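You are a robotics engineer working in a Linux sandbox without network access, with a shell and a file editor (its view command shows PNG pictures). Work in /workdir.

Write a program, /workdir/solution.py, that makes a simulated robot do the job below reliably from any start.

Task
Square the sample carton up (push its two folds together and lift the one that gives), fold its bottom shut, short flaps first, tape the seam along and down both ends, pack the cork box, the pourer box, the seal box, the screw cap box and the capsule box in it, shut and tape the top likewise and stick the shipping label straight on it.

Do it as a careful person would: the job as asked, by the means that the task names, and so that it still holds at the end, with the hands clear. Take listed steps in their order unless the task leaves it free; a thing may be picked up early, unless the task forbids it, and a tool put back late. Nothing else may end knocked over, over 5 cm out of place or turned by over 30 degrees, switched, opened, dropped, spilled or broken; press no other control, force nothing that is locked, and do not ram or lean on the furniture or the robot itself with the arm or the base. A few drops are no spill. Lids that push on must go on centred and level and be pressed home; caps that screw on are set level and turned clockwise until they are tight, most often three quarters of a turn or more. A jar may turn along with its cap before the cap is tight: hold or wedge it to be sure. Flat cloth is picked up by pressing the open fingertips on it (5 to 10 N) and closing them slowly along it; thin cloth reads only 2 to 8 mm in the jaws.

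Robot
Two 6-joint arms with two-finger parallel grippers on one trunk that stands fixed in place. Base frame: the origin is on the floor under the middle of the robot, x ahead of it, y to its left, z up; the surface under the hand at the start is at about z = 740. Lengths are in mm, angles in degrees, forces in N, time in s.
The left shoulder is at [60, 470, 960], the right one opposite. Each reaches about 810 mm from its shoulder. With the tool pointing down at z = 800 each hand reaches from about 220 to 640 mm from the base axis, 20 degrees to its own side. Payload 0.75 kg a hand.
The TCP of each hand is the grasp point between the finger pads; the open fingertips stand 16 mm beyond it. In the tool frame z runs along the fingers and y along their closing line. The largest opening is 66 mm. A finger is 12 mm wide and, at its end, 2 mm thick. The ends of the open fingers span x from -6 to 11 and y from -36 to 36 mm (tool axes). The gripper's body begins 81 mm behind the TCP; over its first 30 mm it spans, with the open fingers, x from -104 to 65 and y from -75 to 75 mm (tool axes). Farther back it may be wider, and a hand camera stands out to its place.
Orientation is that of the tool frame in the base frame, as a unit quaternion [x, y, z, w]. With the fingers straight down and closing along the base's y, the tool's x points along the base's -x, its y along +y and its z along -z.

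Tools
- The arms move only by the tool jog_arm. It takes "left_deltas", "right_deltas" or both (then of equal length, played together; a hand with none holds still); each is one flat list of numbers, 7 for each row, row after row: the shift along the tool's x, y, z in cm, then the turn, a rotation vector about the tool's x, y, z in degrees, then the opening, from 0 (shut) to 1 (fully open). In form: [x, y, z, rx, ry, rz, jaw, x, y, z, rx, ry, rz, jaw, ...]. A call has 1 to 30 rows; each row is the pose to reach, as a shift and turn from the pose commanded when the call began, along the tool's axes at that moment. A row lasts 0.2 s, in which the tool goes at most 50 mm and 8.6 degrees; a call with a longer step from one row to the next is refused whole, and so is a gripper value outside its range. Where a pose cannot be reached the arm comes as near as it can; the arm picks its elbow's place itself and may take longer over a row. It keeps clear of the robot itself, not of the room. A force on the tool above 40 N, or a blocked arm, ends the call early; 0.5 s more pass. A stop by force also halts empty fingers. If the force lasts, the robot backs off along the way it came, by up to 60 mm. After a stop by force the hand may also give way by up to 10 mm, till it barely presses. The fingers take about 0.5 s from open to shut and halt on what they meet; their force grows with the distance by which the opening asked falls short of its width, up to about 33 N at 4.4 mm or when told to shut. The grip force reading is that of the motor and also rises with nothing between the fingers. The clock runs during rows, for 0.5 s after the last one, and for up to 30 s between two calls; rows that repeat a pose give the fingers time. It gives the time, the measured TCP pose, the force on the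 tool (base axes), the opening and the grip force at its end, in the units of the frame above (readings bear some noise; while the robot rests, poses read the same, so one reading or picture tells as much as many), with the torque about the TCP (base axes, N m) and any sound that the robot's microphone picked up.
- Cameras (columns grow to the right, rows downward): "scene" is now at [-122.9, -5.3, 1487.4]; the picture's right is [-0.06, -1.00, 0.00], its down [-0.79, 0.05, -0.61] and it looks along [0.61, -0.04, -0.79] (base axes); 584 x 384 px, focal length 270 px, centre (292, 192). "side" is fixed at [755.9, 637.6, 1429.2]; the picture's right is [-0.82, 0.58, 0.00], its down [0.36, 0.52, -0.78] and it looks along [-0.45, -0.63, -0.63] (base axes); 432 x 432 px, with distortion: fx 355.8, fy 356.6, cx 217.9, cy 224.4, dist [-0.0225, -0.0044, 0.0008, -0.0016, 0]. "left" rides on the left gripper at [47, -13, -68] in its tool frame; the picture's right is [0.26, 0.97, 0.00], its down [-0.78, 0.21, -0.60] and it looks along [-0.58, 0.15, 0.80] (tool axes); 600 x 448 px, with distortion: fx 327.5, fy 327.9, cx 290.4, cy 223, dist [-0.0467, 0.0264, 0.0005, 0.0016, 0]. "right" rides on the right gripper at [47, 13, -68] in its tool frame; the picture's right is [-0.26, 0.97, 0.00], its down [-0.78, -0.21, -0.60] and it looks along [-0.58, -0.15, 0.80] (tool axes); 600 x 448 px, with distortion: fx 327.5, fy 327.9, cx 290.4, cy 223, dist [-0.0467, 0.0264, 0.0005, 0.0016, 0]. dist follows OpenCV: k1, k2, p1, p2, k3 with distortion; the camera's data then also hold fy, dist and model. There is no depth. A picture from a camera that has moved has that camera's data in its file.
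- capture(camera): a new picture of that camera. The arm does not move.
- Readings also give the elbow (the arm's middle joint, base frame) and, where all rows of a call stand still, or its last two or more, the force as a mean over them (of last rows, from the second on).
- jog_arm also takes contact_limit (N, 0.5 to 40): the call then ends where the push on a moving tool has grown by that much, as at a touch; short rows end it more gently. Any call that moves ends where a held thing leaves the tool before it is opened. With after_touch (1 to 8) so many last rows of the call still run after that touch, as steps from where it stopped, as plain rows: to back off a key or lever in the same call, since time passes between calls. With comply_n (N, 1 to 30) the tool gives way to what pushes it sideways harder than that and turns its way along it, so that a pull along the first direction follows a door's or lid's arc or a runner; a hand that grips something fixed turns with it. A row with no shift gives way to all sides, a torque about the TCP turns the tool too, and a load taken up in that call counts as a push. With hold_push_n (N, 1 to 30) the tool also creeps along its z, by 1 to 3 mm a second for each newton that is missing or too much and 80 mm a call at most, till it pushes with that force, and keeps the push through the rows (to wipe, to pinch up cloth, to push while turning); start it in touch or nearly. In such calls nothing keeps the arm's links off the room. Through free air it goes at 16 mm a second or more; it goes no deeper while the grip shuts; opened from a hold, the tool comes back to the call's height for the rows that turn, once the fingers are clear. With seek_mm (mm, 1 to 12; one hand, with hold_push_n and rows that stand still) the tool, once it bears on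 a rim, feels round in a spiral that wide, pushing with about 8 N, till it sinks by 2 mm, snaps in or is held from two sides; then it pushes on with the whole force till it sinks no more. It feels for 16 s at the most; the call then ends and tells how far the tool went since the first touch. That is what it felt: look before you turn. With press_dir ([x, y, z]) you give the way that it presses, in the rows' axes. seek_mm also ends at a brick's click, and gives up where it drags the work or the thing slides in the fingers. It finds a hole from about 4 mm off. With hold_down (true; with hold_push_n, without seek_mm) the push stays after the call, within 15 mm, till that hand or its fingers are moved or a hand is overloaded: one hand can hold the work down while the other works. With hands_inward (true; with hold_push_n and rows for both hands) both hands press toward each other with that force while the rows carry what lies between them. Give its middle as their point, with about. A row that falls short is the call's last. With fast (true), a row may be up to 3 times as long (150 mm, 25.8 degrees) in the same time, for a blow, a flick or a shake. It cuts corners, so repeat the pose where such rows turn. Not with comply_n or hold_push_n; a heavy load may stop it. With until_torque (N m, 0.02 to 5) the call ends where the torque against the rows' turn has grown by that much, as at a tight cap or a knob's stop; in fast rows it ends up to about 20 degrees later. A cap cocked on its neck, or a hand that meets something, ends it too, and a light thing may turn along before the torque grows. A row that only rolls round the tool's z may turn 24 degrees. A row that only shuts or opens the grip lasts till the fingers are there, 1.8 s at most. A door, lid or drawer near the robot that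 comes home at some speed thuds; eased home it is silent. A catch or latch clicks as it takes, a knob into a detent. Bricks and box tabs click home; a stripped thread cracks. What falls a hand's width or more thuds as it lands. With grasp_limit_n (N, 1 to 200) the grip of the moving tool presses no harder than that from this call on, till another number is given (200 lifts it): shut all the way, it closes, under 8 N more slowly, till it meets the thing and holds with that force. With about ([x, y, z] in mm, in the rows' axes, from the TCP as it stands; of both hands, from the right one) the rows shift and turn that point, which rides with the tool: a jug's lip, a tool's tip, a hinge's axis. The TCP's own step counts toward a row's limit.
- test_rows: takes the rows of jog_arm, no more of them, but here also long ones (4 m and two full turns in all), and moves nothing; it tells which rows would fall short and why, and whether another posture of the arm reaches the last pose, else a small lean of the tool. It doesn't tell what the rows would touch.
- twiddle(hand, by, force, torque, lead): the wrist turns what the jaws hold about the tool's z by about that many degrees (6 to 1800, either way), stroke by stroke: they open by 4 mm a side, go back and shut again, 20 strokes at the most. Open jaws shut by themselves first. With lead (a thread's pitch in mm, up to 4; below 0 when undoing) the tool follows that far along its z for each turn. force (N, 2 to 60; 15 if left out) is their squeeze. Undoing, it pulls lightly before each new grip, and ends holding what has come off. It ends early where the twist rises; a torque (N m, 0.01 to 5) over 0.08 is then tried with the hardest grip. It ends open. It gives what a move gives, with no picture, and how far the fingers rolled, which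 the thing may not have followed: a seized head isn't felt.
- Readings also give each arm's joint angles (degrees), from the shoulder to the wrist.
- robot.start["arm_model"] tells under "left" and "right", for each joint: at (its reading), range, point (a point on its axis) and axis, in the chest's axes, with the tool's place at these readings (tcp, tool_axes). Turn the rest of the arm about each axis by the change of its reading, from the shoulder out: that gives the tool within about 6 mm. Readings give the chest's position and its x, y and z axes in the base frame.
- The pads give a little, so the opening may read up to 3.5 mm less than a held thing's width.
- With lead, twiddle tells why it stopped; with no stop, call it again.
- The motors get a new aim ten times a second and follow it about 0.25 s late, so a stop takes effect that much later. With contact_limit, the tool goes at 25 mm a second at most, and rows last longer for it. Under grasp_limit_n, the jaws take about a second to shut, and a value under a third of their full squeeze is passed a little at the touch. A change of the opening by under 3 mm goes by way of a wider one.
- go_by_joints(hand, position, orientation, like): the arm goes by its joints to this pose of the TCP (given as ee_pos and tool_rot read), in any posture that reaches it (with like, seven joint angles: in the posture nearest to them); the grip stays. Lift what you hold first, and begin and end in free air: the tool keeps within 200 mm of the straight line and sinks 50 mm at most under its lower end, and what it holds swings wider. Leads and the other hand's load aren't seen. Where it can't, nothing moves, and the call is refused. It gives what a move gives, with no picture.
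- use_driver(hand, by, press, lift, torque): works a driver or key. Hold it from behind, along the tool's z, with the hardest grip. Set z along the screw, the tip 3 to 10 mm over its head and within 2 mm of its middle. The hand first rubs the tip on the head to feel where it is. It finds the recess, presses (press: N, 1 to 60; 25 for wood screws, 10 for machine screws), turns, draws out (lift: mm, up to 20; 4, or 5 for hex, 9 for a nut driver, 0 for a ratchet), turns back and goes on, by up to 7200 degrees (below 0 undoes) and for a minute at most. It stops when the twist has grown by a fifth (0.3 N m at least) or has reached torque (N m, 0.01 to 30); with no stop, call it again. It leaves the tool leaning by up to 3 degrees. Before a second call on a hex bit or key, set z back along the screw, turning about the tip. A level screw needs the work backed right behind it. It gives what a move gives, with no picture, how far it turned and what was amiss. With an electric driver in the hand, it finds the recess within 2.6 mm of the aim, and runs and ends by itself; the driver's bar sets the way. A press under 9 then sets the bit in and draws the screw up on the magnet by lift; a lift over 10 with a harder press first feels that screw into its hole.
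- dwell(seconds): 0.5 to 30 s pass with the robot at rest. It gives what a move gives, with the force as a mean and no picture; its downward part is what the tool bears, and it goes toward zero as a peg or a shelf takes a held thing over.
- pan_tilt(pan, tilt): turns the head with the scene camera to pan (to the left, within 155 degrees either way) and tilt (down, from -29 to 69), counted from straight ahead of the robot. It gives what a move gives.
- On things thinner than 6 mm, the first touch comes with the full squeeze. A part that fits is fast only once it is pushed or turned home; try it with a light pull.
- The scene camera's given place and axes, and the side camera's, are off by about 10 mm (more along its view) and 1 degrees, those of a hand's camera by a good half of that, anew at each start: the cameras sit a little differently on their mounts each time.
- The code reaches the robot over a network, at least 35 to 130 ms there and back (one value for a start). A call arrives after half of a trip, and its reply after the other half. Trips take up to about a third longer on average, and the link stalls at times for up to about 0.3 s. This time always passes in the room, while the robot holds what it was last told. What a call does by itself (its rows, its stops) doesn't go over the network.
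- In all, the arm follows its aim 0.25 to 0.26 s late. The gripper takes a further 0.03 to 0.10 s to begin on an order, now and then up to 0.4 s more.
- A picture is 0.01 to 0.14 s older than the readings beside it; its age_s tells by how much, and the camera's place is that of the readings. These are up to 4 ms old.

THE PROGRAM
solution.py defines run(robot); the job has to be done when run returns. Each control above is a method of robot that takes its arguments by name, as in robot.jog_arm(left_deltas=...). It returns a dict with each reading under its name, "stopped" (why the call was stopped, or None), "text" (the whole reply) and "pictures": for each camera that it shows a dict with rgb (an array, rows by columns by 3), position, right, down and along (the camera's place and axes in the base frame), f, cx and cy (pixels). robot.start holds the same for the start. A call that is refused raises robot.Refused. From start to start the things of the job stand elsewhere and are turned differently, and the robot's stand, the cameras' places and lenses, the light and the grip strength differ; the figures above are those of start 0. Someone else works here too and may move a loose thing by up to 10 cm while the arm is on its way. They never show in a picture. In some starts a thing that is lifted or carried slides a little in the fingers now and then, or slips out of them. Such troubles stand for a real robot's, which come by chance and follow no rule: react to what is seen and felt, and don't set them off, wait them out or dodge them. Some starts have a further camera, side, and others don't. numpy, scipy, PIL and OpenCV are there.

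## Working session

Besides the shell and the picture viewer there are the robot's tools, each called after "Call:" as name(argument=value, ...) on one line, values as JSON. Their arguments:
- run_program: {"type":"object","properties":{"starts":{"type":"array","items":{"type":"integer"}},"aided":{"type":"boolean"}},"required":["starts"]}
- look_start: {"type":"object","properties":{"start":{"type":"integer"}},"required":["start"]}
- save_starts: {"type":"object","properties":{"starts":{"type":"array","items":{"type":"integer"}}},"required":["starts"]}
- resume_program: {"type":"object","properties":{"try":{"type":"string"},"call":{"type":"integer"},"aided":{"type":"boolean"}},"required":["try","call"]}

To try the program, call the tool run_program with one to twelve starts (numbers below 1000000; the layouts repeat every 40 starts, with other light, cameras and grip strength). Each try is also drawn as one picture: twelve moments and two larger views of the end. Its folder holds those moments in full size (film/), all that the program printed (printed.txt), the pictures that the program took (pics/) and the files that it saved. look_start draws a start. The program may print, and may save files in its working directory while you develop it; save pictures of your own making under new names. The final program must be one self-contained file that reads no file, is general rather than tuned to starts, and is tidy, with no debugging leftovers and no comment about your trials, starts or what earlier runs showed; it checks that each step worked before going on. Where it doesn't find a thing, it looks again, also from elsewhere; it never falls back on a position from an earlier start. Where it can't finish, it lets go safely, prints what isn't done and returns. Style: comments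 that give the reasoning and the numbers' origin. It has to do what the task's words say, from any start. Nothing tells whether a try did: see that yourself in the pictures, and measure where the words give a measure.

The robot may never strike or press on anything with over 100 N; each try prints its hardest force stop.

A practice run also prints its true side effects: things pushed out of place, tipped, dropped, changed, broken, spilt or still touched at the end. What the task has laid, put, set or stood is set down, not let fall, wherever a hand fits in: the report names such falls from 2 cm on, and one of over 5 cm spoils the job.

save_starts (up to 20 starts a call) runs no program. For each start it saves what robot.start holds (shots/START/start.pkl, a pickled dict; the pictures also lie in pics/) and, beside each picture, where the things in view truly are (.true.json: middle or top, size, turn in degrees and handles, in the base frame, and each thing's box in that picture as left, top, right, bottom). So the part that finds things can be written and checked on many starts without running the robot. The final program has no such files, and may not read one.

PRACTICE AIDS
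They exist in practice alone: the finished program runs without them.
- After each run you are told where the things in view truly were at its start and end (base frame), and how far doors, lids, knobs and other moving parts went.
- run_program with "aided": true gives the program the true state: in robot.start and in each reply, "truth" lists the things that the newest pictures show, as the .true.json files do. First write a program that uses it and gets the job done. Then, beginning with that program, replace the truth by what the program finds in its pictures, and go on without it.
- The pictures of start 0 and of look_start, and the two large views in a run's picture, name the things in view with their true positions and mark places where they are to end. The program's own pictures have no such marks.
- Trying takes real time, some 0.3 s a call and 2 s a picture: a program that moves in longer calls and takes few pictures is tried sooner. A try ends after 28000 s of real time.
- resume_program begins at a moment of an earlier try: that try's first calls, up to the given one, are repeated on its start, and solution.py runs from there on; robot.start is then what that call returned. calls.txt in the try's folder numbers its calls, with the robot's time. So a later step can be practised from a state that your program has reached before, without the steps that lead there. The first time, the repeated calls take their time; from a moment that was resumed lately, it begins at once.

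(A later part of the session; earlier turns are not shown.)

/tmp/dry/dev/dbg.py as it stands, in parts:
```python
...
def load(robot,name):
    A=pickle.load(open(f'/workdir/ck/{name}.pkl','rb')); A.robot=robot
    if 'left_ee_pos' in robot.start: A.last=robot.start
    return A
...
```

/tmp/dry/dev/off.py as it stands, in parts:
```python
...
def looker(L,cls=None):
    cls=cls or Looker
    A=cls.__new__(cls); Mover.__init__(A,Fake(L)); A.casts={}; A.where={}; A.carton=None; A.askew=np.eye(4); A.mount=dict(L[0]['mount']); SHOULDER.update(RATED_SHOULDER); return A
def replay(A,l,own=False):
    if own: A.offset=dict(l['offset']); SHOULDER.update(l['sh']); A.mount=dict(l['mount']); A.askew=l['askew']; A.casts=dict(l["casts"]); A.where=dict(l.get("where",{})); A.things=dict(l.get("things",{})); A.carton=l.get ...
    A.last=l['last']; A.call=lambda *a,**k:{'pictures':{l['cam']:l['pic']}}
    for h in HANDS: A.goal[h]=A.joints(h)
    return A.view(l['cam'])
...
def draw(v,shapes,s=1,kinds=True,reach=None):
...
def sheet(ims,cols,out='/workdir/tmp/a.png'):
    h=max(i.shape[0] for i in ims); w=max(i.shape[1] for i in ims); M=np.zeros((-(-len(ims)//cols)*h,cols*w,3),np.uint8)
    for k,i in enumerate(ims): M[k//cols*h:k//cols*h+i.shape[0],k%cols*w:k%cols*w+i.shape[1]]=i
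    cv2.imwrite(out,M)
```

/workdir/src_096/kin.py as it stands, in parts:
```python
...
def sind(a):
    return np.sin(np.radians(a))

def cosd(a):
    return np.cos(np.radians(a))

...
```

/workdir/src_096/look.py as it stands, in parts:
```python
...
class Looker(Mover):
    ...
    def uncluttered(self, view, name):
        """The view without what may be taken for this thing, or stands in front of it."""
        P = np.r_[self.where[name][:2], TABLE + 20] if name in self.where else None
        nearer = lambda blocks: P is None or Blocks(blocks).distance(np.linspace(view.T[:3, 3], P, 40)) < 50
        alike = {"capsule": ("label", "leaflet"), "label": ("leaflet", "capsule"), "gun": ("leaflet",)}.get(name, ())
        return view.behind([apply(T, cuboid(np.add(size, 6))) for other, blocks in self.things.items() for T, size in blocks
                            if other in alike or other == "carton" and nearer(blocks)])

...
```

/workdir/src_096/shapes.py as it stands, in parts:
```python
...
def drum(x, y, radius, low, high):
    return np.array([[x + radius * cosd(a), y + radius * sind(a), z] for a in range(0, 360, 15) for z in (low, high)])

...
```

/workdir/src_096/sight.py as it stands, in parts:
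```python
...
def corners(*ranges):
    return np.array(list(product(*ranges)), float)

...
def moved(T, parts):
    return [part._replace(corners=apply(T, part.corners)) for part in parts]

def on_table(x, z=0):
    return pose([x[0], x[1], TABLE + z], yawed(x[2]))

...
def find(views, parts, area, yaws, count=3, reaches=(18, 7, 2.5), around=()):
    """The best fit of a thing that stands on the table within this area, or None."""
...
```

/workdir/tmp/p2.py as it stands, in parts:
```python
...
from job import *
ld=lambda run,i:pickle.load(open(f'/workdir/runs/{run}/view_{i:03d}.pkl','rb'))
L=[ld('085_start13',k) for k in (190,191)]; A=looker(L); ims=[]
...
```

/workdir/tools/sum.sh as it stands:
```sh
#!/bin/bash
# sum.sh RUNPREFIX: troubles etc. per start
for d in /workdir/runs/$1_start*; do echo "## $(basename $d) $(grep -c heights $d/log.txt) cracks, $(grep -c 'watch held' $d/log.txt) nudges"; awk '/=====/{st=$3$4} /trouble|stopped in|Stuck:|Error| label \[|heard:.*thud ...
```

```bash
cd /workdir && cut -c1-200 runs/096_start110/log.txt | awk '/===== 4/,0' | grep -v "spot \(pourer\|seal\|screw\|capsule\|cork\|label\)" | head -70
```

```text
357 ===== 4 seal t 595.9 cpu 67
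360 v150 carton [ 372.5 -191.4  -47.4   -0.1   87.    87.1   50.7   51.1] 70.9
360    true c[368, -191, 876] yaw -47.4 tilt 0.1 th 89.8 [87, 87, 49, 51]
361   force {'left': [0.5, -7.9, 29.7]}
362   watch pressed lF[1.7,-2.7,-10.9][-3,1,0] rF[0.5,0.7,0.2][-1,-2,-1] c[367, -192, 876] yaw -47.5 tilt 0.1 th 89.9 [90, 90, 90, 90]
363   force {'left': [0.5, -7.1, 29.2]}
365 v153 carton [ 370.6 -191.   -47.9   -0.5   90.    90.    90.3   90.4] 79.5
365    true c[367, -192, 876] yaw -47.5 tilt 0.1 th 89.8 [90, 90, 90, 90]
365 v153 reach the tape gun GunGrip(slant=50, askew=8) 5.1
369 v155 spot gun [ 522. -633.   10.] 84.0
369 v155 reach the tape gun GunGrip(slant=50, askew=8) 7.5
375 REPLY stopped in row 11 (right hand): the held thing left the tool; the commanded pose is now the measured one ['heard: thud']
375 v155 reach the tape gun GunGrip(slant=50, askew=8) 14.4
376 v155 trouble the tape gun is not in the jaws None
381 v156 spot gun [ 494. -480.  290.] 23.5
381 v156 carton [ 374.4 -197.2  -46.9   -0.4   90.    90.    89.8   90.5] 86.8
381    true no truth
381 v156 carton [ 373.1 -196.8  -47.2   -0.3   87.    87.    48.2   49.7] 78.3
381    true no truth
387 v159 carton [ 371.2 -195.3  -47.4   -0.2   90.1   90.    89.6   91.3] 61.7
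387    true c[368, -194, 876] yaw -47.4 tilt 0.1 th 89.7 [88, 88, 52, 52]
387 v159 carton [ 370.8 -195.7  -47.6   -0.2   87.2   87.    52.2   51.3] 85.9
387    true c[368, -194, 876] yaw -47.4 tilt 0.1 th 89.7 [88, 88, 52, 52]
387 v159 tape seam [0, 1, 1, 1, 0, 0, 0, 0, 1, 1, 1, 1, 2, 1, 2, 2, 2, 2, 2, 1, 1, 0, 0] None
387 v159 tape left end [0, 0, 0, 1, 0, 0, 0, 0, 0] None
387 v159 tape right end [0, 0, 0, 0, 0, 0, 0, 0, 1] None
391 v161 carton [ 370.9 -192.5  -47.3    0.    87.    87.2   51.3   51.9] 81.8
391    true c[368, -194, 876] yaw -47.4 tilt 0.1 th 89.7 [88, 88, 52, 52]
392   force {'left': [-0.2, -6.8, 28.5]}
393   watch pressed lF[1.2,-2.8,-10.9][0,2,0] rF[-1.4,0.2,-0.3][2,-1,1] c[367, -195, 876] yaw -47.3 tilt 0.1 th 89.8 [90, 90, 90, 90]
394   force {'left': [1.0, -6.0, 28.9]}
396 v164 carton [ 370.  -195.7  -47.5    0.1   90.    90.    90.5   90.4] 81.7
396    true c[367, -195, 876] yaw -47.3 tilt 0.1 th 89.8 [90, 90, 90, 90]
397   force {'left': [0.5, -4.6, 28.6]}
399 v166 spot gun [ 655. -731.    5.] 20.0
402 v168 spot gun [ 673. -692.   13.] 25.5
405 v170 spot gun [ 659. -674.   21.] 16.5
408 v172 spot gun [ 685. -766.  353.] 29.5
411 v174 spot gun [ 482. -626.  178.] 47.4
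414 v176 spot gun [ 686. -739.    4.] 50.0
414 v176 reach the tape gun GunGrip(slant=50, askew=0) 23.6
418 v178 spot gun [ 652. -618.   35.] 17.4
421 v180 spot gun [ 666. -676.   19.] 21.8
424 v182 spot gun [ 684. -740.    3.] 22.6
427 v184 spot gun [ 684. -736.    6.] 20.7
430 v186 spot gun [ 692. -748.    2.] 33.0
433 v188 spot gun [ 683. -754.   -2.] 50.0
433 v188 reach the tape gun GunGrip(slant=50, askew=0) 18.6
438 v190 spot gun [ 566. -708.   29.] 60.7
438 v190 reach the tape gun GunGrip(slant=50, askew=0) 30.9
441 v192 spot gun [ 527. -627.   49.] 31.1
444 v194 spot gun [ 561. -739.   14.] 56.9
444 v194 reach the tape gun GunGrip(slant=50, askew=0) 37.1
448 v194 reach the tape gun GunGrip(slant=50, askew=0) 37.1
450   force {'right': [-7.7, 6.4, 28.6]}
452 REPLY stopped in row 6 (right hand): the held thing left the tool; the commanded pose is now the measured one []
453 v194 trouble the gun does not give None
458 v195 spot gun [ 573. -735.   17.] 59.6
458 v195 carton [ 374.5 -198.9  -47.     0.2   90.    90.    89.9   90.4] 84.2
458    true no truth
458 v195 carton [ 373.1 -198.6  -47.2    0.4   87.    87.    47.9   49.6] 80.2
458    true no truth
464 v198 carton [ 371.1 -198.1  -47.5   -0.2   90.1   90.    89.9   92.4] 65.8
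464    true c[368, -196, 876] yaw -47.3 tilt 0.1 th 89.7 [88, 88, 52, 52]
464 v198 carton [ 370.7 -198.5  -47.5   -0.1   87.2   87.    52.2   51.2] 83.6
464    true c[368, -196, 876] yaw -47.3 tilt 0.1 th 89.7 [88, 88, 52, 52]
464 v198 tape seam [0, 0, 1, 0, 0, 0, 0, 0, 0, 0, 0, 0, 0, 1, 0, 0, 0, 0, 0, 0, 2, 0, 0] None
464 v198 tape left end [1, 0, 0, 0, 0, 0, 0, 0, 0] None
464 v198 tape right end [-1, 1, 0, 0, -1, 0, 0, 0, 0] None
468 v200 carton [ 369.5 -193.3  -47.2    0.2   87.    87.1   51.3   52.2] 79.6
```

```bash
cd /workdir && cat tools/views.py | head -20; python tools/views.py 096_start110 3 440 154 156 165 167 175 189; python - <<'E'
import pickle
for i in (154,156,160,166,176,190):
    l=pickle.load(open(f'/workdir/runs/096_start110/view_{i:03d}.pkl','rb'))
    print(i,l['cam'],[{k:v for k,v in t.items() if k!='box'} for t in l['truth'] if 'gun' in t['name']])
E
```

```text
"""views.py RUN cols width (cam[:a:b] | numbers...) -> tmp/a.png"""
import sys; sys.path[:0]=['/workdir/src','/workdir/dev']
import pickle,glob,cv2,numpy as np
run,cols,w=sys.argv[1],int(sys.argv[2]),int(sys.argv[3]); ims=[]
fs=sorted(glob.glob(f'/workdir/runs/{run}/view_*.pkl'))
def add(i,d):
    im=d['pic']['rgb'][...,::-1]
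    if d['cam']=='scene': im=im[70:330,130:478]
    im=cv2.resize(im,(w,w*3//4),interpolation=cv2.INTER_AREA if w<im.shape[1] else cv2.INTER_CUBIC).copy(); cv2.putText(im,f"{i} {d['cam']} c{d['n']}",(5,16),0,0.5,(0,200,0),2); ims.append(im)
for a in sys.argv[4:]:
    if a[0].isalpha():
        cam,lo,hi=(a.split(':')+['0','9999'][a.count(':'):])
        for i,f in enumerate(fs):
            if int(lo)<=i<=int(hi):
                d=pickle.load(open(f,'rb'))
                if d['cam']==cam or cam=='all': add(i,d)
    else: add(int(a)%len(fs),pickle.load(open(fs[int(a)],'rb')))
ims+=[ims[0]*0]*(-len(ims)%cols)
cv2.imwrite('/workdir/tmp/a.png',np.vstack([np.hstack(ims[i:i+cols]) for i in range(0,len(ims),cols)]))Traceback (most recent call last):
  File "<stdin>", line 3, in <module>
ModuleNotFoundError: No module named 'body'
```

View /workdir/tmp/a.png

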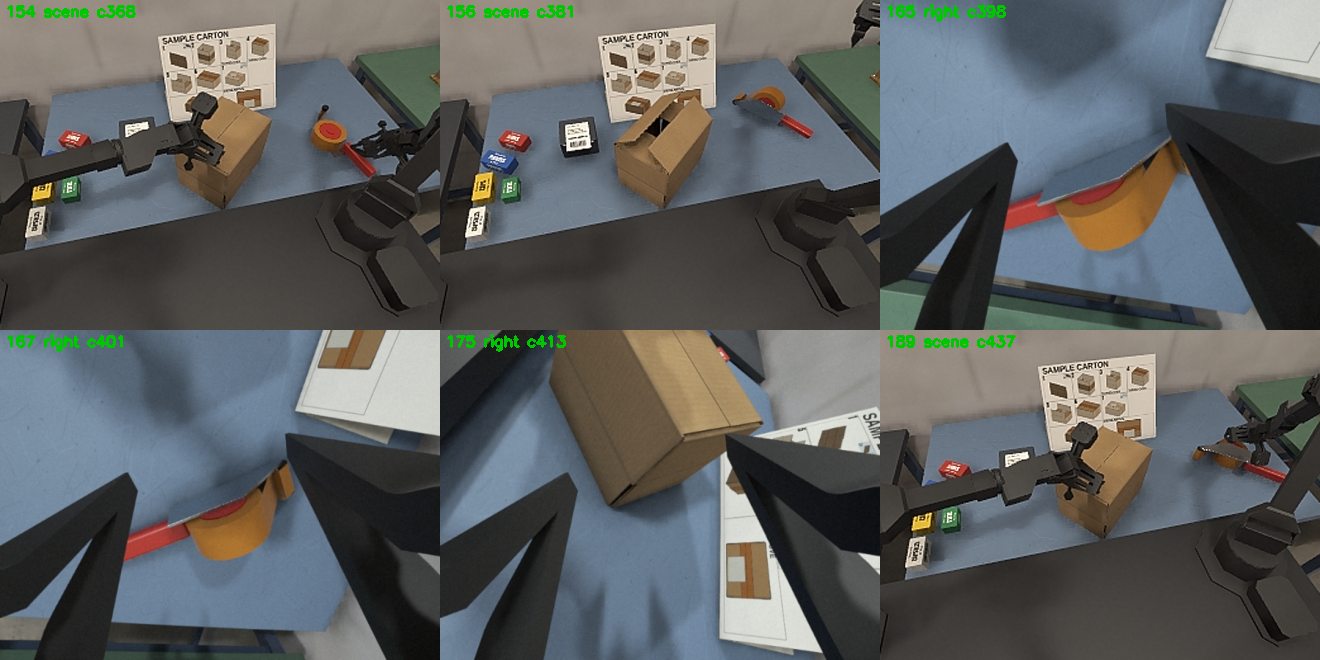

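```bash
cd /workdir && W=200 tools/sum.sh 096; grep -n -B7 -A3 "stopped in" runs/096_start98/log.txt | cut -c1-230 | head -40; grep -n -B8 "no free way" runs/096_start106/log.txt | cut -c1-200; cat src/square.py
```

```text
## 096_start106 1 cracks, 0 nudges
0survey 57 v23 spot label [570. 118. 9.] 91.0
2square 163 v60 trouble the right arm finds no free way to [385. -405. 828.]
2square 168 v61 spot label [569. 119. 10.] 100.0
3close_bottom 251 v101 spot label [567. 120. 9.] 78.6
5turn_over 367 v155 spot label [567. 120. 9.] 28.6
5turn_over 388 v166 spot label [567. 120. 9.]
7close_top 509 v212 spot label [568. 120. 9.] 64.3
9label 677 v290 spot label [568. 120. 9.]
9label 680 v292 spot label [571. 120. 9.] 96.1
9label 683 v294 spot label [572. 119. 10.] 100.0
9label 718 v302 label [-1.2 42.9 -0.7] 100.0
## 096_start110 1 cracks, 0 nudges
0survey 57 v23 spot label [504. 61. -1.] 96.9
2square 126 v47 trouble there is no way to draw the cork box nearer
2square 131 v48 spot label [508. 58. -0.] 100.0
2square 142 v54 trouble there is no way to draw the cork box nearer
2square 147 v55 spot label [509. 58. -0.] 100.0
2square 156 v59 trouble there is no way to draw the cork box nearer
2square 161 v60 spot label [509. 58. -0.] 100.0
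3close_bottom 337 v138 spot label [508. 58. 0.] 100.0
4seal 375 REPLY stopped in row 11 (right hand): the held thing left the tool; the commanded pose is now the measured one ['heard: thud']
4seal 376 v155 trouble the tape gun is not in the jaws
4seal 381 v156 spot label [509. 58. -0.] 100.0
4seal 452 REPLY stopped in row 6 (right hand): the held thing left the tool; the commanded pose is now the measured one []
4seal 453 v194 trouble the gun does not give
4seal 458 v195 spot label [509. 58. -0.] 100.0
4seal 509 REPLY stopped in row 11 (right hand): the held thing left the tool; the commanded pose is now the measured one []
4seal 510 v217 trouble the gun does not give
4seal 515 v218 spot label [509. 58. -0.] 100.0
4seal 563 REPLY stopped in row 6 (right hand): the force on the tool passed its limit at 42 N 
4seal arms.Stuck: the way to the gun does not give
## 096_start61 1 cracks, 0 nudges
0survey 59 v23 spot label [630. 138. -13.] 100.0
3close_bottom 240 v97 spot label [626. 141. -13.] 71.4
5turn_over 352 v149 spot label [626. 141. -13.] 7.1
5turn_over 372 v160 spot label [626. 141. -13.]
7close_top 502 v206 spot label [626. 142. -13.] 78.6
7close_top 565 REPLY stopped in row 5 (right hand): the force on the tool passed its limit at 40 N 
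9label 668 v282 spot label [626. 142. -13.] 14.3
9label 671 v284 spot label [630. 138. -13.] 94.9
9label 675 v286 spot label [630. 140. -12.] 100.0
9label 706 v294 label [0.4 41.5 0.2] 88.1
## 096_start62 3 cracks, 0 nudges
0survey 59 v23 spot label [663. 93. -3.] 96.0
2square 142 REPLY stopped in row 5 (left hand): the force on the tool passed its limit at 40 N 
3close_bottom 285 v106 spot label [660. 97. -4.] 42.9
5turn_over 393 v156 spot label [660. 94. -3.] 28.6
5turn_over 415 v167 spot label [660. 97. -4.]
7close_top 554 v220 spot label [660. 97. -4.]
9label 713 v295 spot label [660. 97. -4.]
9label 716 v297 spot label [661. 96. -3.] 83.7
9label 722 v299 spot label [664. 95. -2.] 92.9
9label 761 v307 label [-1.3 44.1 -0.2] 92.1
## 096_start63 1 cracks, 0 nudges
0survey 59 v23 spot label [562. 85. -13.] 100.0
3close_bottom 231 v91 spot label [561. 86. -12.] 71.4
5turn_over 343 v142 spot label [561. 84. -12.] 42.9
5turn_over 363 v153 spot label [561. 84. -12.]
7close_top 498 v207 spot label [562. 86. -12.] 35.7
9label 651 v283 spot label [561. 84. -12.]
9label 654 v285 spot label [563. 88. -12.] 96.9
9label 658 v287 spot label [565. 85. -12.] 100.0
9label 694 v295 label [-3.7 45.1 0.7] 89.7
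## 096_start65 1 cracks, 0 nudges
0survey 59 v23 spot label [562. 58. 0.] 89.4
3close_bottom 233 v97 spot label [557. 61. -0.] 78.6
5turn_over 341 v147 spot label [557. 60. 0.] 42.9
5turn_over 359 v158 spot label [557. 60. 1.] 14.3
7close_top 480 v204 spot label [557. 60. 0.]
9label 640 v280 spot label [559. 60. 0.] 100.0
9label 643 v282 spot label [561. 61. 1.] 89.5
9label 647 v284 spot label [562. 61. 1.] 100.0
9label 680 v292 label [-0.9 46.2 0.7] 73.0
## 096_start67 1 cracks, 0 nudges
0survey 56 v23 spot label [602. 185. 0.] 99.0
3close_bottom 217 v91 spot label [596. 185. 1.] 100.0
5turn_over 330 v142 spot label [570. 203. -82.] 42.9
5turn_over 351 v153 spot label [596. 185. 1.]
7close_top 478 v201 spot label [595. 184. 1.] 100.0
9label 635 v276 spot label [595. 184. 1.]
9label 638 v278 spot label [601. 184. 0.] 96.8
9label 642 v280 spot label [601. 183. 1.] 100.0
9label 677 v288 label [-2.7 46.2 0.8] 87.9
## 096_start98 1 cracks, 0 nudges
0survey 58 v23 spot label [545. -21. -10.] 88.5
2square 171 REPLY stopped in row 2 (right hand): the force on the tool passed its limit at 40 N 
2square 171 v62 trouble the carton does not give
2square 176 v63 spot label [546. -21. -9.] 100.0
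3close_bottom 256 v101 spot label [548. -23. -9.] 21.4
5turn_over 365 v151 spot label [546. -22. -10.] 100.0
5turn_over 386 v162 spot label [548. -22. -9.] 64.3
7close_top 509 v210 spot label [548. -22. -9.]
7close_top 573 REPLY stopped in row 2 (right hand): the force on the tool passed its limit at 45 N 
9label 674 v286 spot label [546. -21. -9.] 100.0
9label 677 v288 spot label [548. -23. -10.] 56.5
9label 682 v290 spot label [549. -22. -9.] 100.0
9label 721 v298 label [-5.6 46.8 0.5] 100.0
56-161 v57 lifted {'left': array([-115.7,  -12.6,    4.2]), 'right': array([283.8, -11.6,  62.8])} 403.7
57-162   watch lifted lF[1.7,-9.4,-3.5][-2,-5,0] rF[-1.4,16.5,-1.5][-1,-4,0] c[356, -231, 773] yaw -78.4 tilt 89.7 th 19.7 [0, 0, 0, 0]
58-164   watch rolling lF[4.1,-1.4,0.4][-13,-6,1] rF[-3.2,3.3,1.9][3,-3,-3] c[344, -192, 819] yaw -75.5 tilt 89.9 th 60.4 [0, 0, 0, 0]
59-166   watch rolling lF[3.5,-1.2,1.1][-13,-5,-1] rF[-2.8,2.7,1.7][3,-2,-2] c[338, -165, 823] yaw -76.5 tilt 89.9 th 60.4 [0, 0, 0, 0]
60-168   watch rolling lF[3.6,-3.3,0.9][-14,-3,-5] rF[-2.4,2.5,-0.4][4,0,2] c[349, -194, 876] yaw -78.1 tilt 85.3 th 131.4 [0, 0, 0, 0]
61-169   force {'right': [-9.9, 0.6, 27.2]}
62-170   watch rolling lF[4.1,-2.5,-1.4][-12,-7,5] rF[1.6,-2.4,-8.5][0,14,13] c[352, -207, 828] yaw -76.7 tilt 90.0 th 95.2 [0, 0, 0, 0]
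63:171 REPLY stopped in row 2 (right hand): the force on the tool passed its limit at 40 N (the readings are from after the stop); the commanded pose is now the measured one []
64-171 v62 trouble the carton does not give None
65-176 v63 spot gun [ 520. -653.   30.] 85.2
66-176 v63 spot label [546. -21.  -9.] 100.0
--
292-561   watch settled lF[-0.9,1.4,-2.6][0,1,-4] rF[0.1,-0.5,-2.3][-1,0,-2] c[374, -201, 792] yaw -50.3 tilt 0.0 th 89.6 [100, 98, 0, 1]
293-563   watch clamped lF[-0.5,0.9,-2.9][0,1,-3] rF[0.4,-0.1,-2.6][-1,-1,-2] c[374, -201, 792] yaw -50.4 tilt 0.1 th 89.6 [91, 90, 0, 1]
294-565   watch turned lF[1.6,-0.8,-4.7][-4,-2,1] rF[-1.9,0.6,-5.2][2,-2,2] c[374, -203, 792] yaw -49.0 tilt 0.1 th 89.6 [94, 93, 45, 45]
295-568   watch opened lF[1.2,-0.7,-5.6][-3,-1,1] rF[-0.5,2.4,-3.6][2,-4,4] c[379, -202, 792] yaw -47.6 tilt 0.1 th 89.6 [92, 87, 20, 48]
296-570   watch 50 lF[1.0,-0.4,-5.5][-2,-1,1] rF[1.8,1.6,-0.7][-2,-2,-3] c[379, -202, 792] yaw -47.6 tilt 0.0 th 89.6 [92, 88, 51, 49]
297-571   force {'right': [-3.6, -8.4, 38.3]}
298-572   watch 90 lF[0.7,-0.5,-5.5][-1,-1,1] rF[2.0,2.4,-12.7][-3,-1,1] c[380, -202, 792] yaw -47.6 tilt 0.1 th 89.6 [92, 90, 90, 49]
299:573 REPLY stopped in row 2 (right hand): the force on the tool passed its limit at 45 N (the readings are from after the stop); the commanded pose is now the measured one []
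300-575   watch 50 lF[-4.1,1.9,0.4][7,3,-4] rF[2.5,3.4,-14.1][-3,-2,2] c[380, -203, 792] yaw -47.9 tilt 0.1 th 89.6 [90, 90, 90, 48]
301-577   watch 90 lF[-3.7,0.9,-9.4][15,5,1] rF[2.4,3.2,-14.1][-3,-1,2] c[380, -203, 792] yaw -47.9 tilt 0.1 th 89.6 [90, 90, 90, 88]
302-582 v245 carton [ 371.  -203.   -47.6    0.1   86.9   87.    51.4   48.5] 72.0
50-148   watch lifted lF[-2.2,-13.6,-5.5][7,2,1] rF[3.3,12.3,-4.3][-6,5,2] c[395, -210, 774] yaw -91.2 tilt 89.8 th 20.8 [0, 0, 0, 0]
51-150   watch rolling lF[1.1,-8.9,-2.7][6,7,2] rF[1.6,6.0,-3.0][-1,-4,-1] c[397, -172, 820] yaw -90.6 tilt 88.9 th 53.2 [0, 0, 0, 0]
52-152   watch rolling lF[1.3,-8.3,-1.3][4,6,-1] rF[0.3,5.6,-2.4][1,-4,0] c[396, -162, 860] yaw -90.7 tilt 87.8 th 83.8 [0, 0, 0, 0]
53-154   watch rolling lF[2.8,-11.7,-1.7][4,8,-4] rF[0.9,6.5,-3.4][2,-3,3] c[396, -164, 908] yaw -91.0 tilt 87.8 th 124.8 [0, 0, 0, 0]
54-156   watch rolling lF[3.1,-10.5,-5.1][3,4,6] rF[0.3,2.8,-3.0][1,1,2] c[392, -192, 808] yaw -89.8 tilt 89.8 th 44.2 [0, 0, 0, 0]
55-158   watch rolling lF[2.3,-7.6,-3.8][2,1,6] rF[1.0,2.8,-2.8][-1,1,1] c[392, -190, 803] yaw -89.2 tilt 89.9 th 44.3 [0, 0, 0, 0]
56-162 v60 carton [ 385.8 -128.8  -90.1   43.8] 81.5
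57-162    true c[392, -189, 803] yaw -89.2 tilt 89.9 th 44.3 [0, 0, 0, 0]
58:163 v60 trouble the right arm finds no free way to [ 385. -405.  828.] None
from pack import *

# ---- Squaring the flat carton up ----

# A crease keeps only about half of the bend it was given, so the tube is opened past square, to 130 of the 135 degrees it
# can take. To leave the fingers room in the folds it rolls onto its lower inner fold for that. (short walls' angle, roll)
OPENING = [(2, 0), (9, 0), (20, 0), (32, 0), (47, 0), (62, 0), (70, 5), (80, 11), (90, 17), (100, 23), (115, 32), (130, 42),
           (115, 32), (100, 22), (86, 12), (72, 4), (62, 0)]
# Where along the fold the finger goes, and whether its camera is below or above.
FOLD_STYLES = [(v, over) for v in (-10, -35) for over in (0, 1)]
# How far up its short wall each hand presses the lying tube square; the right one higher, as it has to hold the lean back.
SQUEEZE_AT = {"left": 122.0, "right": 138.0}
RAISE_STYLES = {h: [(tilt, roll, pitch, last) for pitch in pitches for tilt in (25, 10, 38, 0) for last in (30, 18, 42) for roll in (180, 0)]
                for h, pitches in (("left", (0,)), ("right", (0, 15, 30)))}

def folds(angle, roll):
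    """The two outer folds in the flat carton's frame. The left one stays on the table; the right one is the one that gives."""
    R = ry(np.radians(roll))
    return {"left": [120, 0, HINGE] + R @ [-240, 0, 0], "right": [120, 0, HINGE] + R @ [170 * cosd(angle), 0, 170 * sind(angle)]}

def at_fold(F, h, style, angle=2, roll=0, out=0, up=0):
    """The shut fingers' leading edge in the notch between the two cards of this hand's fold; the hand leans away from it."""
    v, over = style
    if h == "left":
        R = ry(-np.radians(max(21, angle - roll - 32))) @ aimed(0, 90, 180 * over)
        edge = dict(x=9 if R[0, 0] > 0 else -1.5)
    else:
        R = ry(np.radians(30)) @ aimed(90, 90, 180 * over)
        edge = dict(x=4, y=-2 * np.sign(R[0, 1]))
    return F @ tip_at(folds(angle, roll)[h] + [SIDE[h] * out, v, up], R, **edge)

def fold_way(F, h, style):
    return [at_fold(F, h, style, out=12, up=45), at_fold(F, h, style, out=10)] + [at_fold(F, h, style, *step) for step in OPENING]

def lying_middle(F):
    return F @ pose([0, 0, HINGE + 85], rx(np.pi / 2))

def squeezing(F, h, tilt, roll, pitch, angle, out):
    """The clasp on the lying carton, whose short walls stand at this angle: the left hand's lower tip and the right hand's
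    tips follow their walls."""
    r = SQUEEZE_AT[h] - 33 * (h == "left")
    T = clasp(h, lying_middle(F), tilt, roll, out)
    T = swung(T, T[:3, 3] + 16 * T[:3, 2], F[:3, 1], -SIDE[h] * pitch)
    return shifted(T, F[:3, :3] @ [r * cosd(angle), 0, r * (sind(angle) - 1) + SQUEEZE_AT[h] - 85])

def rising(F, C):
    """The middle of the carton on its way from lying at F to standing as C; its corners swing 162 mm from that."""
    a, b, yaw = lying_middle(F), middle(C), heading(F[:3, 0])
    frames = [a]
    for f, z in zip(np.linspace(0, 1, 11), (150, 168, 174, 176, 176, 176, 174, 170, 166, 160, 152)):
        g = np.clip(1.4 * f - 0.4, 0, 1)
        frames.append(pose([*(a[:2, 3] + g * (b[:2, 3] - a[:2, 3])), TABLE + z], yawed(yaw + g * (C.yaw - yaw)) @ rx(np.pi / 2 * (1 - f))))
    return frames + [b]

def raise_way(F, C, h, style, angle=55):
    """Close in on the leaning tube with a growing push till it is square, turn it up, set it down and let go."""
    tilt, roll, pitch, last = style
    steps = [(angle - 8, 24, 0), (angle - 3, 8, 0)] + list(zip(np.linspace(angle, 90, 5), (0, 0, 0, 0, -1), (0.5, 1.5, 2.5, 4, SQUEEZE)))
    way, frames = [Stop(squeezing(F, h, tilt, roll, pitch, a, out), -SIDE[h] * force * F[:3, 0]) for a, out, force in steps], rising(F, C)
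    for M, t in zip(frames[1:], np.linspace(tilt, last, len(frames) - 1)):
        way.append(Stop(M @ inv(frames[0]) @ squeezing(F, h, t, roll, pitch, 90, -1), -SIDE[h] * SQUEEZE * M[:3, 0]))
    return way + [Stop(shifted(way[-1].pose, out * SIDE[h] * C.u), FREE) for out in (3, 31)]

def drag_way(h, start, end, style):
    """The shut fingertips pressed on top of the flat carton, near either fold, while it goes from one place to the other."""
    inward, v, azimuth, pitch, roll = style
    point = [-95 + inward / 2, v, 8.5 + inward / 60] if h == "left" else [190 - inward, v, 13.5]
    places = [apply(on_table(x), point) for x in np.linspace(start, end, 5)]
    way = [tip_at(p, aimed(heading(p - SHOULDER[h]) + azimuth, pitch, roll)) for p in places]
    return [shifted(way[0], 45 * UP), *way, shifted(way[-1], 45 * UP)]

DRAG_STYLES = [(inward, v, azimuth, pitch, roll) for inward in (0, 70) for pitch in (65, 50, 80, 40) for v in (0, -35, 35) for azimuth in (0, -25, 25) for roll in (180, 0)]

class Squarer(Packer):
    def best_fold(self, F, h, room):
        return best_of(FOLD_STYLES, lambda style, floor: self.rate(h, fold_way(F, h, style), hand_points(0, 20), room, floor))

    def best_raise(self, F, h, room, angle=52):
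        return best_of(RAISE_STYLES[h], lambda style, floor: self.rate(h, poses_of(raise_way(F, self.folding, h, style, angle)), hand_points(66 * CLASP[h]), room, floor))

    def rate_flat(self, x, floor):
        """The reserve for squaring the carton at this place, and for getting it there."""
        F, now, room = on_table(x), self.where["flat carton"], self.room(["flat carton", *BOXES])
        fixtures = Blocks([block for name in ("gun", "label", "leaflet") for block in self.things[name]])
        apart = [fixtures.distance(skin(bulk("flat carton", y), 30)) for y in np.linspace(now, x, 5)]
        value = min(apart[-1] - 12, self.inside_table(apply(F, corners((-120, 290), (-50, 50), (0,)))) - 10, 99 if min(apart) > min(apart[0] - 2, 8) else -50)
        tube = skin([(pose([0, 0, 0]), [LENGTH, WIDTH + 4, LONG_WALL + 2 * FLAP])], 40)
        checks = [lambda: min(fixtures.distance(apply(M, tube)) for M in rising(F, self.folding)) - 10]
        checks += [lambda h=h, best=best: best(F, h, room)[0] for best in (self.best_fold, self.best_raise) for h in ("right", "left")]
        return least(value, floor, checks)

    def flat_place(self):
        """The place nearest to where it lies at which the carton can be squared, and the reserve there."""
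        now = self.where["flat carton"]
        places = [np.array(x, float) for x in product(range(340, 470, 20), range(-220, -40, 20), range(-100, -69, 10))]
        value, x = best_of([now] + sorted(places, key=lambda x: travel(x, now) + 3 * abs(x[2] - now[2])), self.rate_flat, 10)
        self.note("square the carton", x, value)
        if value < -2:
            raise Stuck("there is no way to square the carton")
        return x, value

    def follow_flat(self, views):
        return self.follow("flat carton", "right", views)

    def flat_frame(self):
        return on_table(self.where["flat carton"])

    def drag(self, end):
        """Two points of touch fix both its place and its turn. Pressed with 4 N, each has about 2.2 N of friction to overcome."""
        def plan():
            way, room = lambda h, style: drag_way(h, self.where["flat carton"], end, style), self.room(["flat carton"])
            return {h: way(h, self.choose("drag the carton", DRAG_STYLES, lambda o, floor: self.rate(h, way(h, o), hand_points(0, 20), room, floor))) for h in HANDS}

        ways = self.approach(plan, dict(left=0.0, right=0.0), self.flat_frame, self.follow_flat)
        moves = {h: ways[h][-2][:3, 3] - ways[h][1][:3, 3] for h in HANDS}
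        pull = {h: 2.2 * move / max(np.linalg.norm(move), 10) for h, move in moves.items()}
        self.lead("the flat carton", **{h: [ways[h][1], Stop(push=-4 * UP), Stop(push=-4 * UP + pull[h]), *ways[h][2:-1], Stop(push=-4 * UP), Stop(push=FREE), ways[h][-1]]
                                        for h in HANDS}, step=10, deg=4)
        self.put("flat carton", end)
        self.follow_flat(self.glance(*HANDS))

    def tips(self, style):
        """Where the two leading edges are, by the readings."""
        return {h: (self.tcp(h) @ inv(at_fold(np.eye(4), h, style[h])) @ [*folds(2, 0)[h] + [0, style[h][0], 0], 1])[:3] for h in HANDS}

    def crack_open(self, height):
        """Push the folds together and lift the right one, with the right finger's edge at this height over the table. Returns
        the carton's frame and the hands' styles and height errors, or None if it stays flat."""
        style = {}

        def plan():
            for h in HANDS:
                style[h] = self.best_fold(self.flat_frame(), h, self.room(["flat carton"]))[1]
            return {h: fold_way(self.flat_frame(), h, style[h])[:1] for h in HANDS}

        self.approach(plan, dict(left=0.0, right=0.0), self.flat_frame, self.follow_flat)
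        F = self.flat_frame()
        way = lambda h, *step, **kw: at_fold(F, h, style[h], *step, **kw)
        # The notches are only 2 mm high, finer than the calibration, so both hands first touch the table. With the trailing
        # edge on it, the leading one is 3.8 mm (left) or 2 mm (right) above it: that tells the true heights.
        self.lead("the way to the folds", **{h: way(h, out=12, up=6 - 7.5 * (h == "right")) for h in HANDS}, step=12)
        self.move(**{h: Stop(way(h, out=12, up=-2.5 - 7.5 * (h == "right")), -2 * UP) for h in HANDS}, step=2.5, hold=1)
        error = {h: min(tip[2] - TABLE - (3.8 if h == "left" else 2.0), 3) for h, tip in self.tips(style).items()}
        up = {"left": error["left"] + 0.3, "right": error["right"] + height - 9.6}
        self.lead("the table", **{h: Stop(way(h, out=11, up=up[h]), FREE) for h in HANDS}, step=6)
        self.lead("the folds", **{h: way(h, out=1 if h == "left" else 4, up=up[h]) for h in HANDS}, step=4)
        self.settle(*HANDS, tol=0.45)
        self.note("heights", (error, {h: apply(inv(F), tip).round(1) for h, tip in self.tips(style).items()}))

        def squeeze(h, force, angle):
            # The left finger is the stop. It stays pressed on the table lest it climb, but within the arm's limit of force.
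            return Stop(way(h, angle, up=up[h]), -force * F[:3, 0] if h == "right" else min(force, 16) * F[:3, 0] - (5 + 0.1 * force) * UP)

        # The flat carton is 410 mm wide: much less between the fingers means that one has slipped off its fold.
        span = lambda: np.linalg.norm(np.subtract(*self.tips(style).values()))
        tell = lambda what: self.note(what, {h: apply(inv(F), tip).round(1) for h, tip in self.tips(style).items()}, span())
        self.lead("the table", left=squeeze("left", 0, 2))
        for force in (3, 8, 14, 20):
            self.lead("the folds", **{h: squeeze(h, force, 2) for h in HANDS}, step=3)
            tell(f"force {force}")
            flat = span()
            if flat < 401:
                break
        else:
            self.watch("squeezed")
            self.lead("the folds", **{h: [squeeze(h, 20, 9), squeeze(h, 14, 20)] for h in HANDS}, step=5)
            tell("lifted")
            self.watch("lifted")
            # Opened by 20 degrees, the folds are 6 mm nearer each other; a carton that only tilts keeps its width.
            if 3.5 < flat - span() < 20:
                return F, style, up
            self.lead("the folds", **{h: squeeze(h, 10, 2) for h in HANDS}, step=10)
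        self.lead("the folds", **{h: [Stop(way(h, up=up[h]), FREE), way(h, out=12), way(h, out=12, up=45)] for h in HANDS}, step=10)

    def open_up(self, height):
        """Open the tube and bend its folds on to 130 degrees, so that they stay about half open by themselves."""
        opened = self.crack_open(height)
        if not opened:
            return
        F, style, up = opened
        self.gape = 55.0
        stops = {h: [] for h in HANDS}
        for h, (angle, roll) in product(HANDS, OPENING[3:]):
            ends = folds(angle, roll)
            # The wider it is open, the less push along the diagonal the creases need.
            force = np.interp(angle, [32, 62], [7, 3]) * SIDE[h] * F[:3, :3] @ unit(ends["left"] - ends["right"])
            stops[h].append(Stop(at_fold(F, h, style[h], angle, roll, out=3, up=up[h]), force))
        for part in (slice(0, 3), slice(3, 6), slice(6, 9), slice(9, 13), slice(13, None)):
            self.lead("the carton", **{h: stops[h][part] for h in HANDS}, step=12, deg=4)
            self.watch("rolling")
        self.lead("the carton", **{h: [Stop(shifted(self.want(h), 18 * SIDE[h] * F[:3, 0]), FREE), shifted(self.want(h), F[:3, :3] @ [45 * SIDE[h], 0, 45])] for h in HANDS}, step=12)
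        self.follow_lying(self.glance(*HANDS))

    def follow_lying(self, views):
        """Find the lying tube's place and how far it stands open (`gape`)."""
        old = self.where["flat carton"]
        fit = self.fit_carton(views, lambda x: lying_blocks(x[0]), [[*old, self.gape + off] for off in (0, -10, 10, -20, 3 - self.gape)], [12])
        if fit.support < 0.5:
            raise Stuck("the carton is not lying as it should")
        self.where["flat carton"], self.gape = fit.x[:3], fit.x[3]
        self.things["flat carton"] = [(self.flat_frame() @ T, size) for T, size in lying_blocks(self.gape)]
        return travel(old, fit.x)

    def stand_up(self):
        """Squeeze the tube square between both hands and turn it bottom up."""
        def plan():
            F, room = self.flat_frame(), self.room(["flat carton"])
            return {h: raise_way(F, self.folding, h, self.best_raise(F, h, room, self.gape)[1], self.gape) for h in HANDS}

        ways = self.approach(plan, CLASP, self.flat_frame, self.follow_lying)
        for part, step in ((slice(0, 7), 8), (slice(7, 12), 16), (slice(12, -3), 16), (slice(-3, -2), 8), (slice(-2, None), 10)):
            self.lead("the carton", **{h: ways[h][part] for h in HANDS}, step=step, deg=5)
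            self.watch("raising")
        lying = self.things.pop("flat carton")
        self.place(self.folding)
        try:
            self.follow_carton(self.glance(*HANDS))
        except Stuck:
            self.carton, self.things["flat carton"] = None, lying
            del self.things["carton"]
            raise
        del self.where["flat carton"]
```

```bash
cd /workdir && export OMP_NUM_THREADS=1 OPENBLAS_NUM_THREADS=1; cat > tmp/k8.py <<'E'
import sys; sys.path[:0]=['/workdir/dev']
from off import *
import job
ld=lambda i,run='096_start110':pickle.load(open(f'/workdir/runs/{run}/view_{i:03d}.pkl','rb'))
A=looker([ld(0)])
half=np.array([[-103+53.5*cosd(a),-61+53.5*sind(a),z] for a in range(180,361,15) for z in (5,54)])
F=[Part(("red","yellow",*CARDBOARD),drum(-103,-61,53.5,5,54)),Part(("red",),corners((-295,-163),(-45,-23),(15,43)))]
H=[Part(("red","yellow",*CARDBOARD),half,loose=(0,1,24,25)),F[1]]
ims=[]
for ids in ([154],[156],[165,166],[167,168],[169,170],[171,172],[179,180],[189,190],[195],[218]):
    V=[]
    for i in ids:
        l=ld(i); V.append(A.uncluttered(replay(A,l,True),'gun'))
    tr=[(np.round(t['centre']),t['yaw']) for t in l['truth'] if 'gun' in t['name']]
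    out=[find(V,P,THINGS['gun'].area,THINGS['gun'].yaws) for P in (THINGS['gun'].parts,F,H)]
    print(ids,[v.camera for v in V],tr,*[f and (f.x.round(),round(f.support,2)) for f in out])
    if ids[0] in (156,165,167,195) and out[2]: ims.append(draw(V[0],[moved(on_table(out[2].x),H)],2,False)[100:700,400:1100] if V[0].camera=='scene' else draw(V[0],[moved(on_table(out[2].x),H)],1,False))
sheet(ims,2)
E
python tmp/k8.py
```

```text
[154] ['scene'] [(array([ 374., -606.,  769.]), 10.0)] (array([ 521., -634.,   10.]), np.float64(0.88)) (array([ 471., -491.,   29.]), np.float64(0.71)) (array([ 458., -485.,   35.]), np.float64(0.56))
[156] ['scene'] [(array([ 511., -668.,  786.]), 37.0)] (array([ 454., -243.,  145.]), np.float64(0.32)) (array([ 436., -447.,  196.]), np.float64(0.4)) (array([ 621., -572.,   29.]), np.float64(0.72))
[165, 166] ['right', 'scene'] [(array([ 511., -668.,  786.]), 37.0)] (array([ 655., -731.,    5.]), np.float64(0.2)) (array([ 602., -574.,   32.]), np.float64(0.38)) (array([ 598., -577.,   32.]), np.float64(0.61))
[167, 168] ['right', 'scene'] [] (array([ 673., -692.,   13.]), np.float64(0.26)) (array([ 594., -554.,   38.]), np.float64(0.3)) (array([ 588., -553.,   39.]), np.float64(0.46))
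[169, 170] ['right', 'scene'] [] (array([ 659., -674.,   21.]), np.float64(0.17)) (array([ 616., -572.,   32.]), np.float64(0.29)) (array([ 611., -565.,   34.]), np.float64(0.36))
[171, 172] ['right', 'scene'] [] (array([ 685., -766.,  353.]), np.float64(0.3)) (array([ 630., -584.,   28.]), np.float64(0.46)) (array([ 621., -572.,   31.]), np.float64(0.66))
[179, 180] ['right', 'scene'] [] (array([ 666., -676.,   19.]), np.float64(0.22)) (array([ 644., -591.,   25.]), np.float64(0.21)) (array([ 640., -589.,   26.]), np.float64(0.24))
[189, 190] ['scene', 'right'] [(array([ 416., -722.,  767.]), 50.0)] (array([ 566., -710.,   28.]), np.float64(0.63)) (array([ 472., -587.,   47.]), np.float64(0.67)) (array([ 472., -587.,   47.]), np.float64(0.62))
[195] ['scene'] [(array([ 420., -725.,  767.]), 39.0)] (array([ 368., -264.,  337.]), np.float64(0.32)) (array([ 435., -448.,  195.]), np.float64(0.4)) (array([ 477., -486.,  221.]), np.float64(0.07))
[218] ['scene'] [(array([ 391., -731.,  767.]), 7.0)] (array([ 369., -266.,  338.]), np.float64(0.32)) (array([ 434., -450.,  194.]), np.float64(0.4)) (array([ 477., -486.,  220.]), np.float64(0.07))
```

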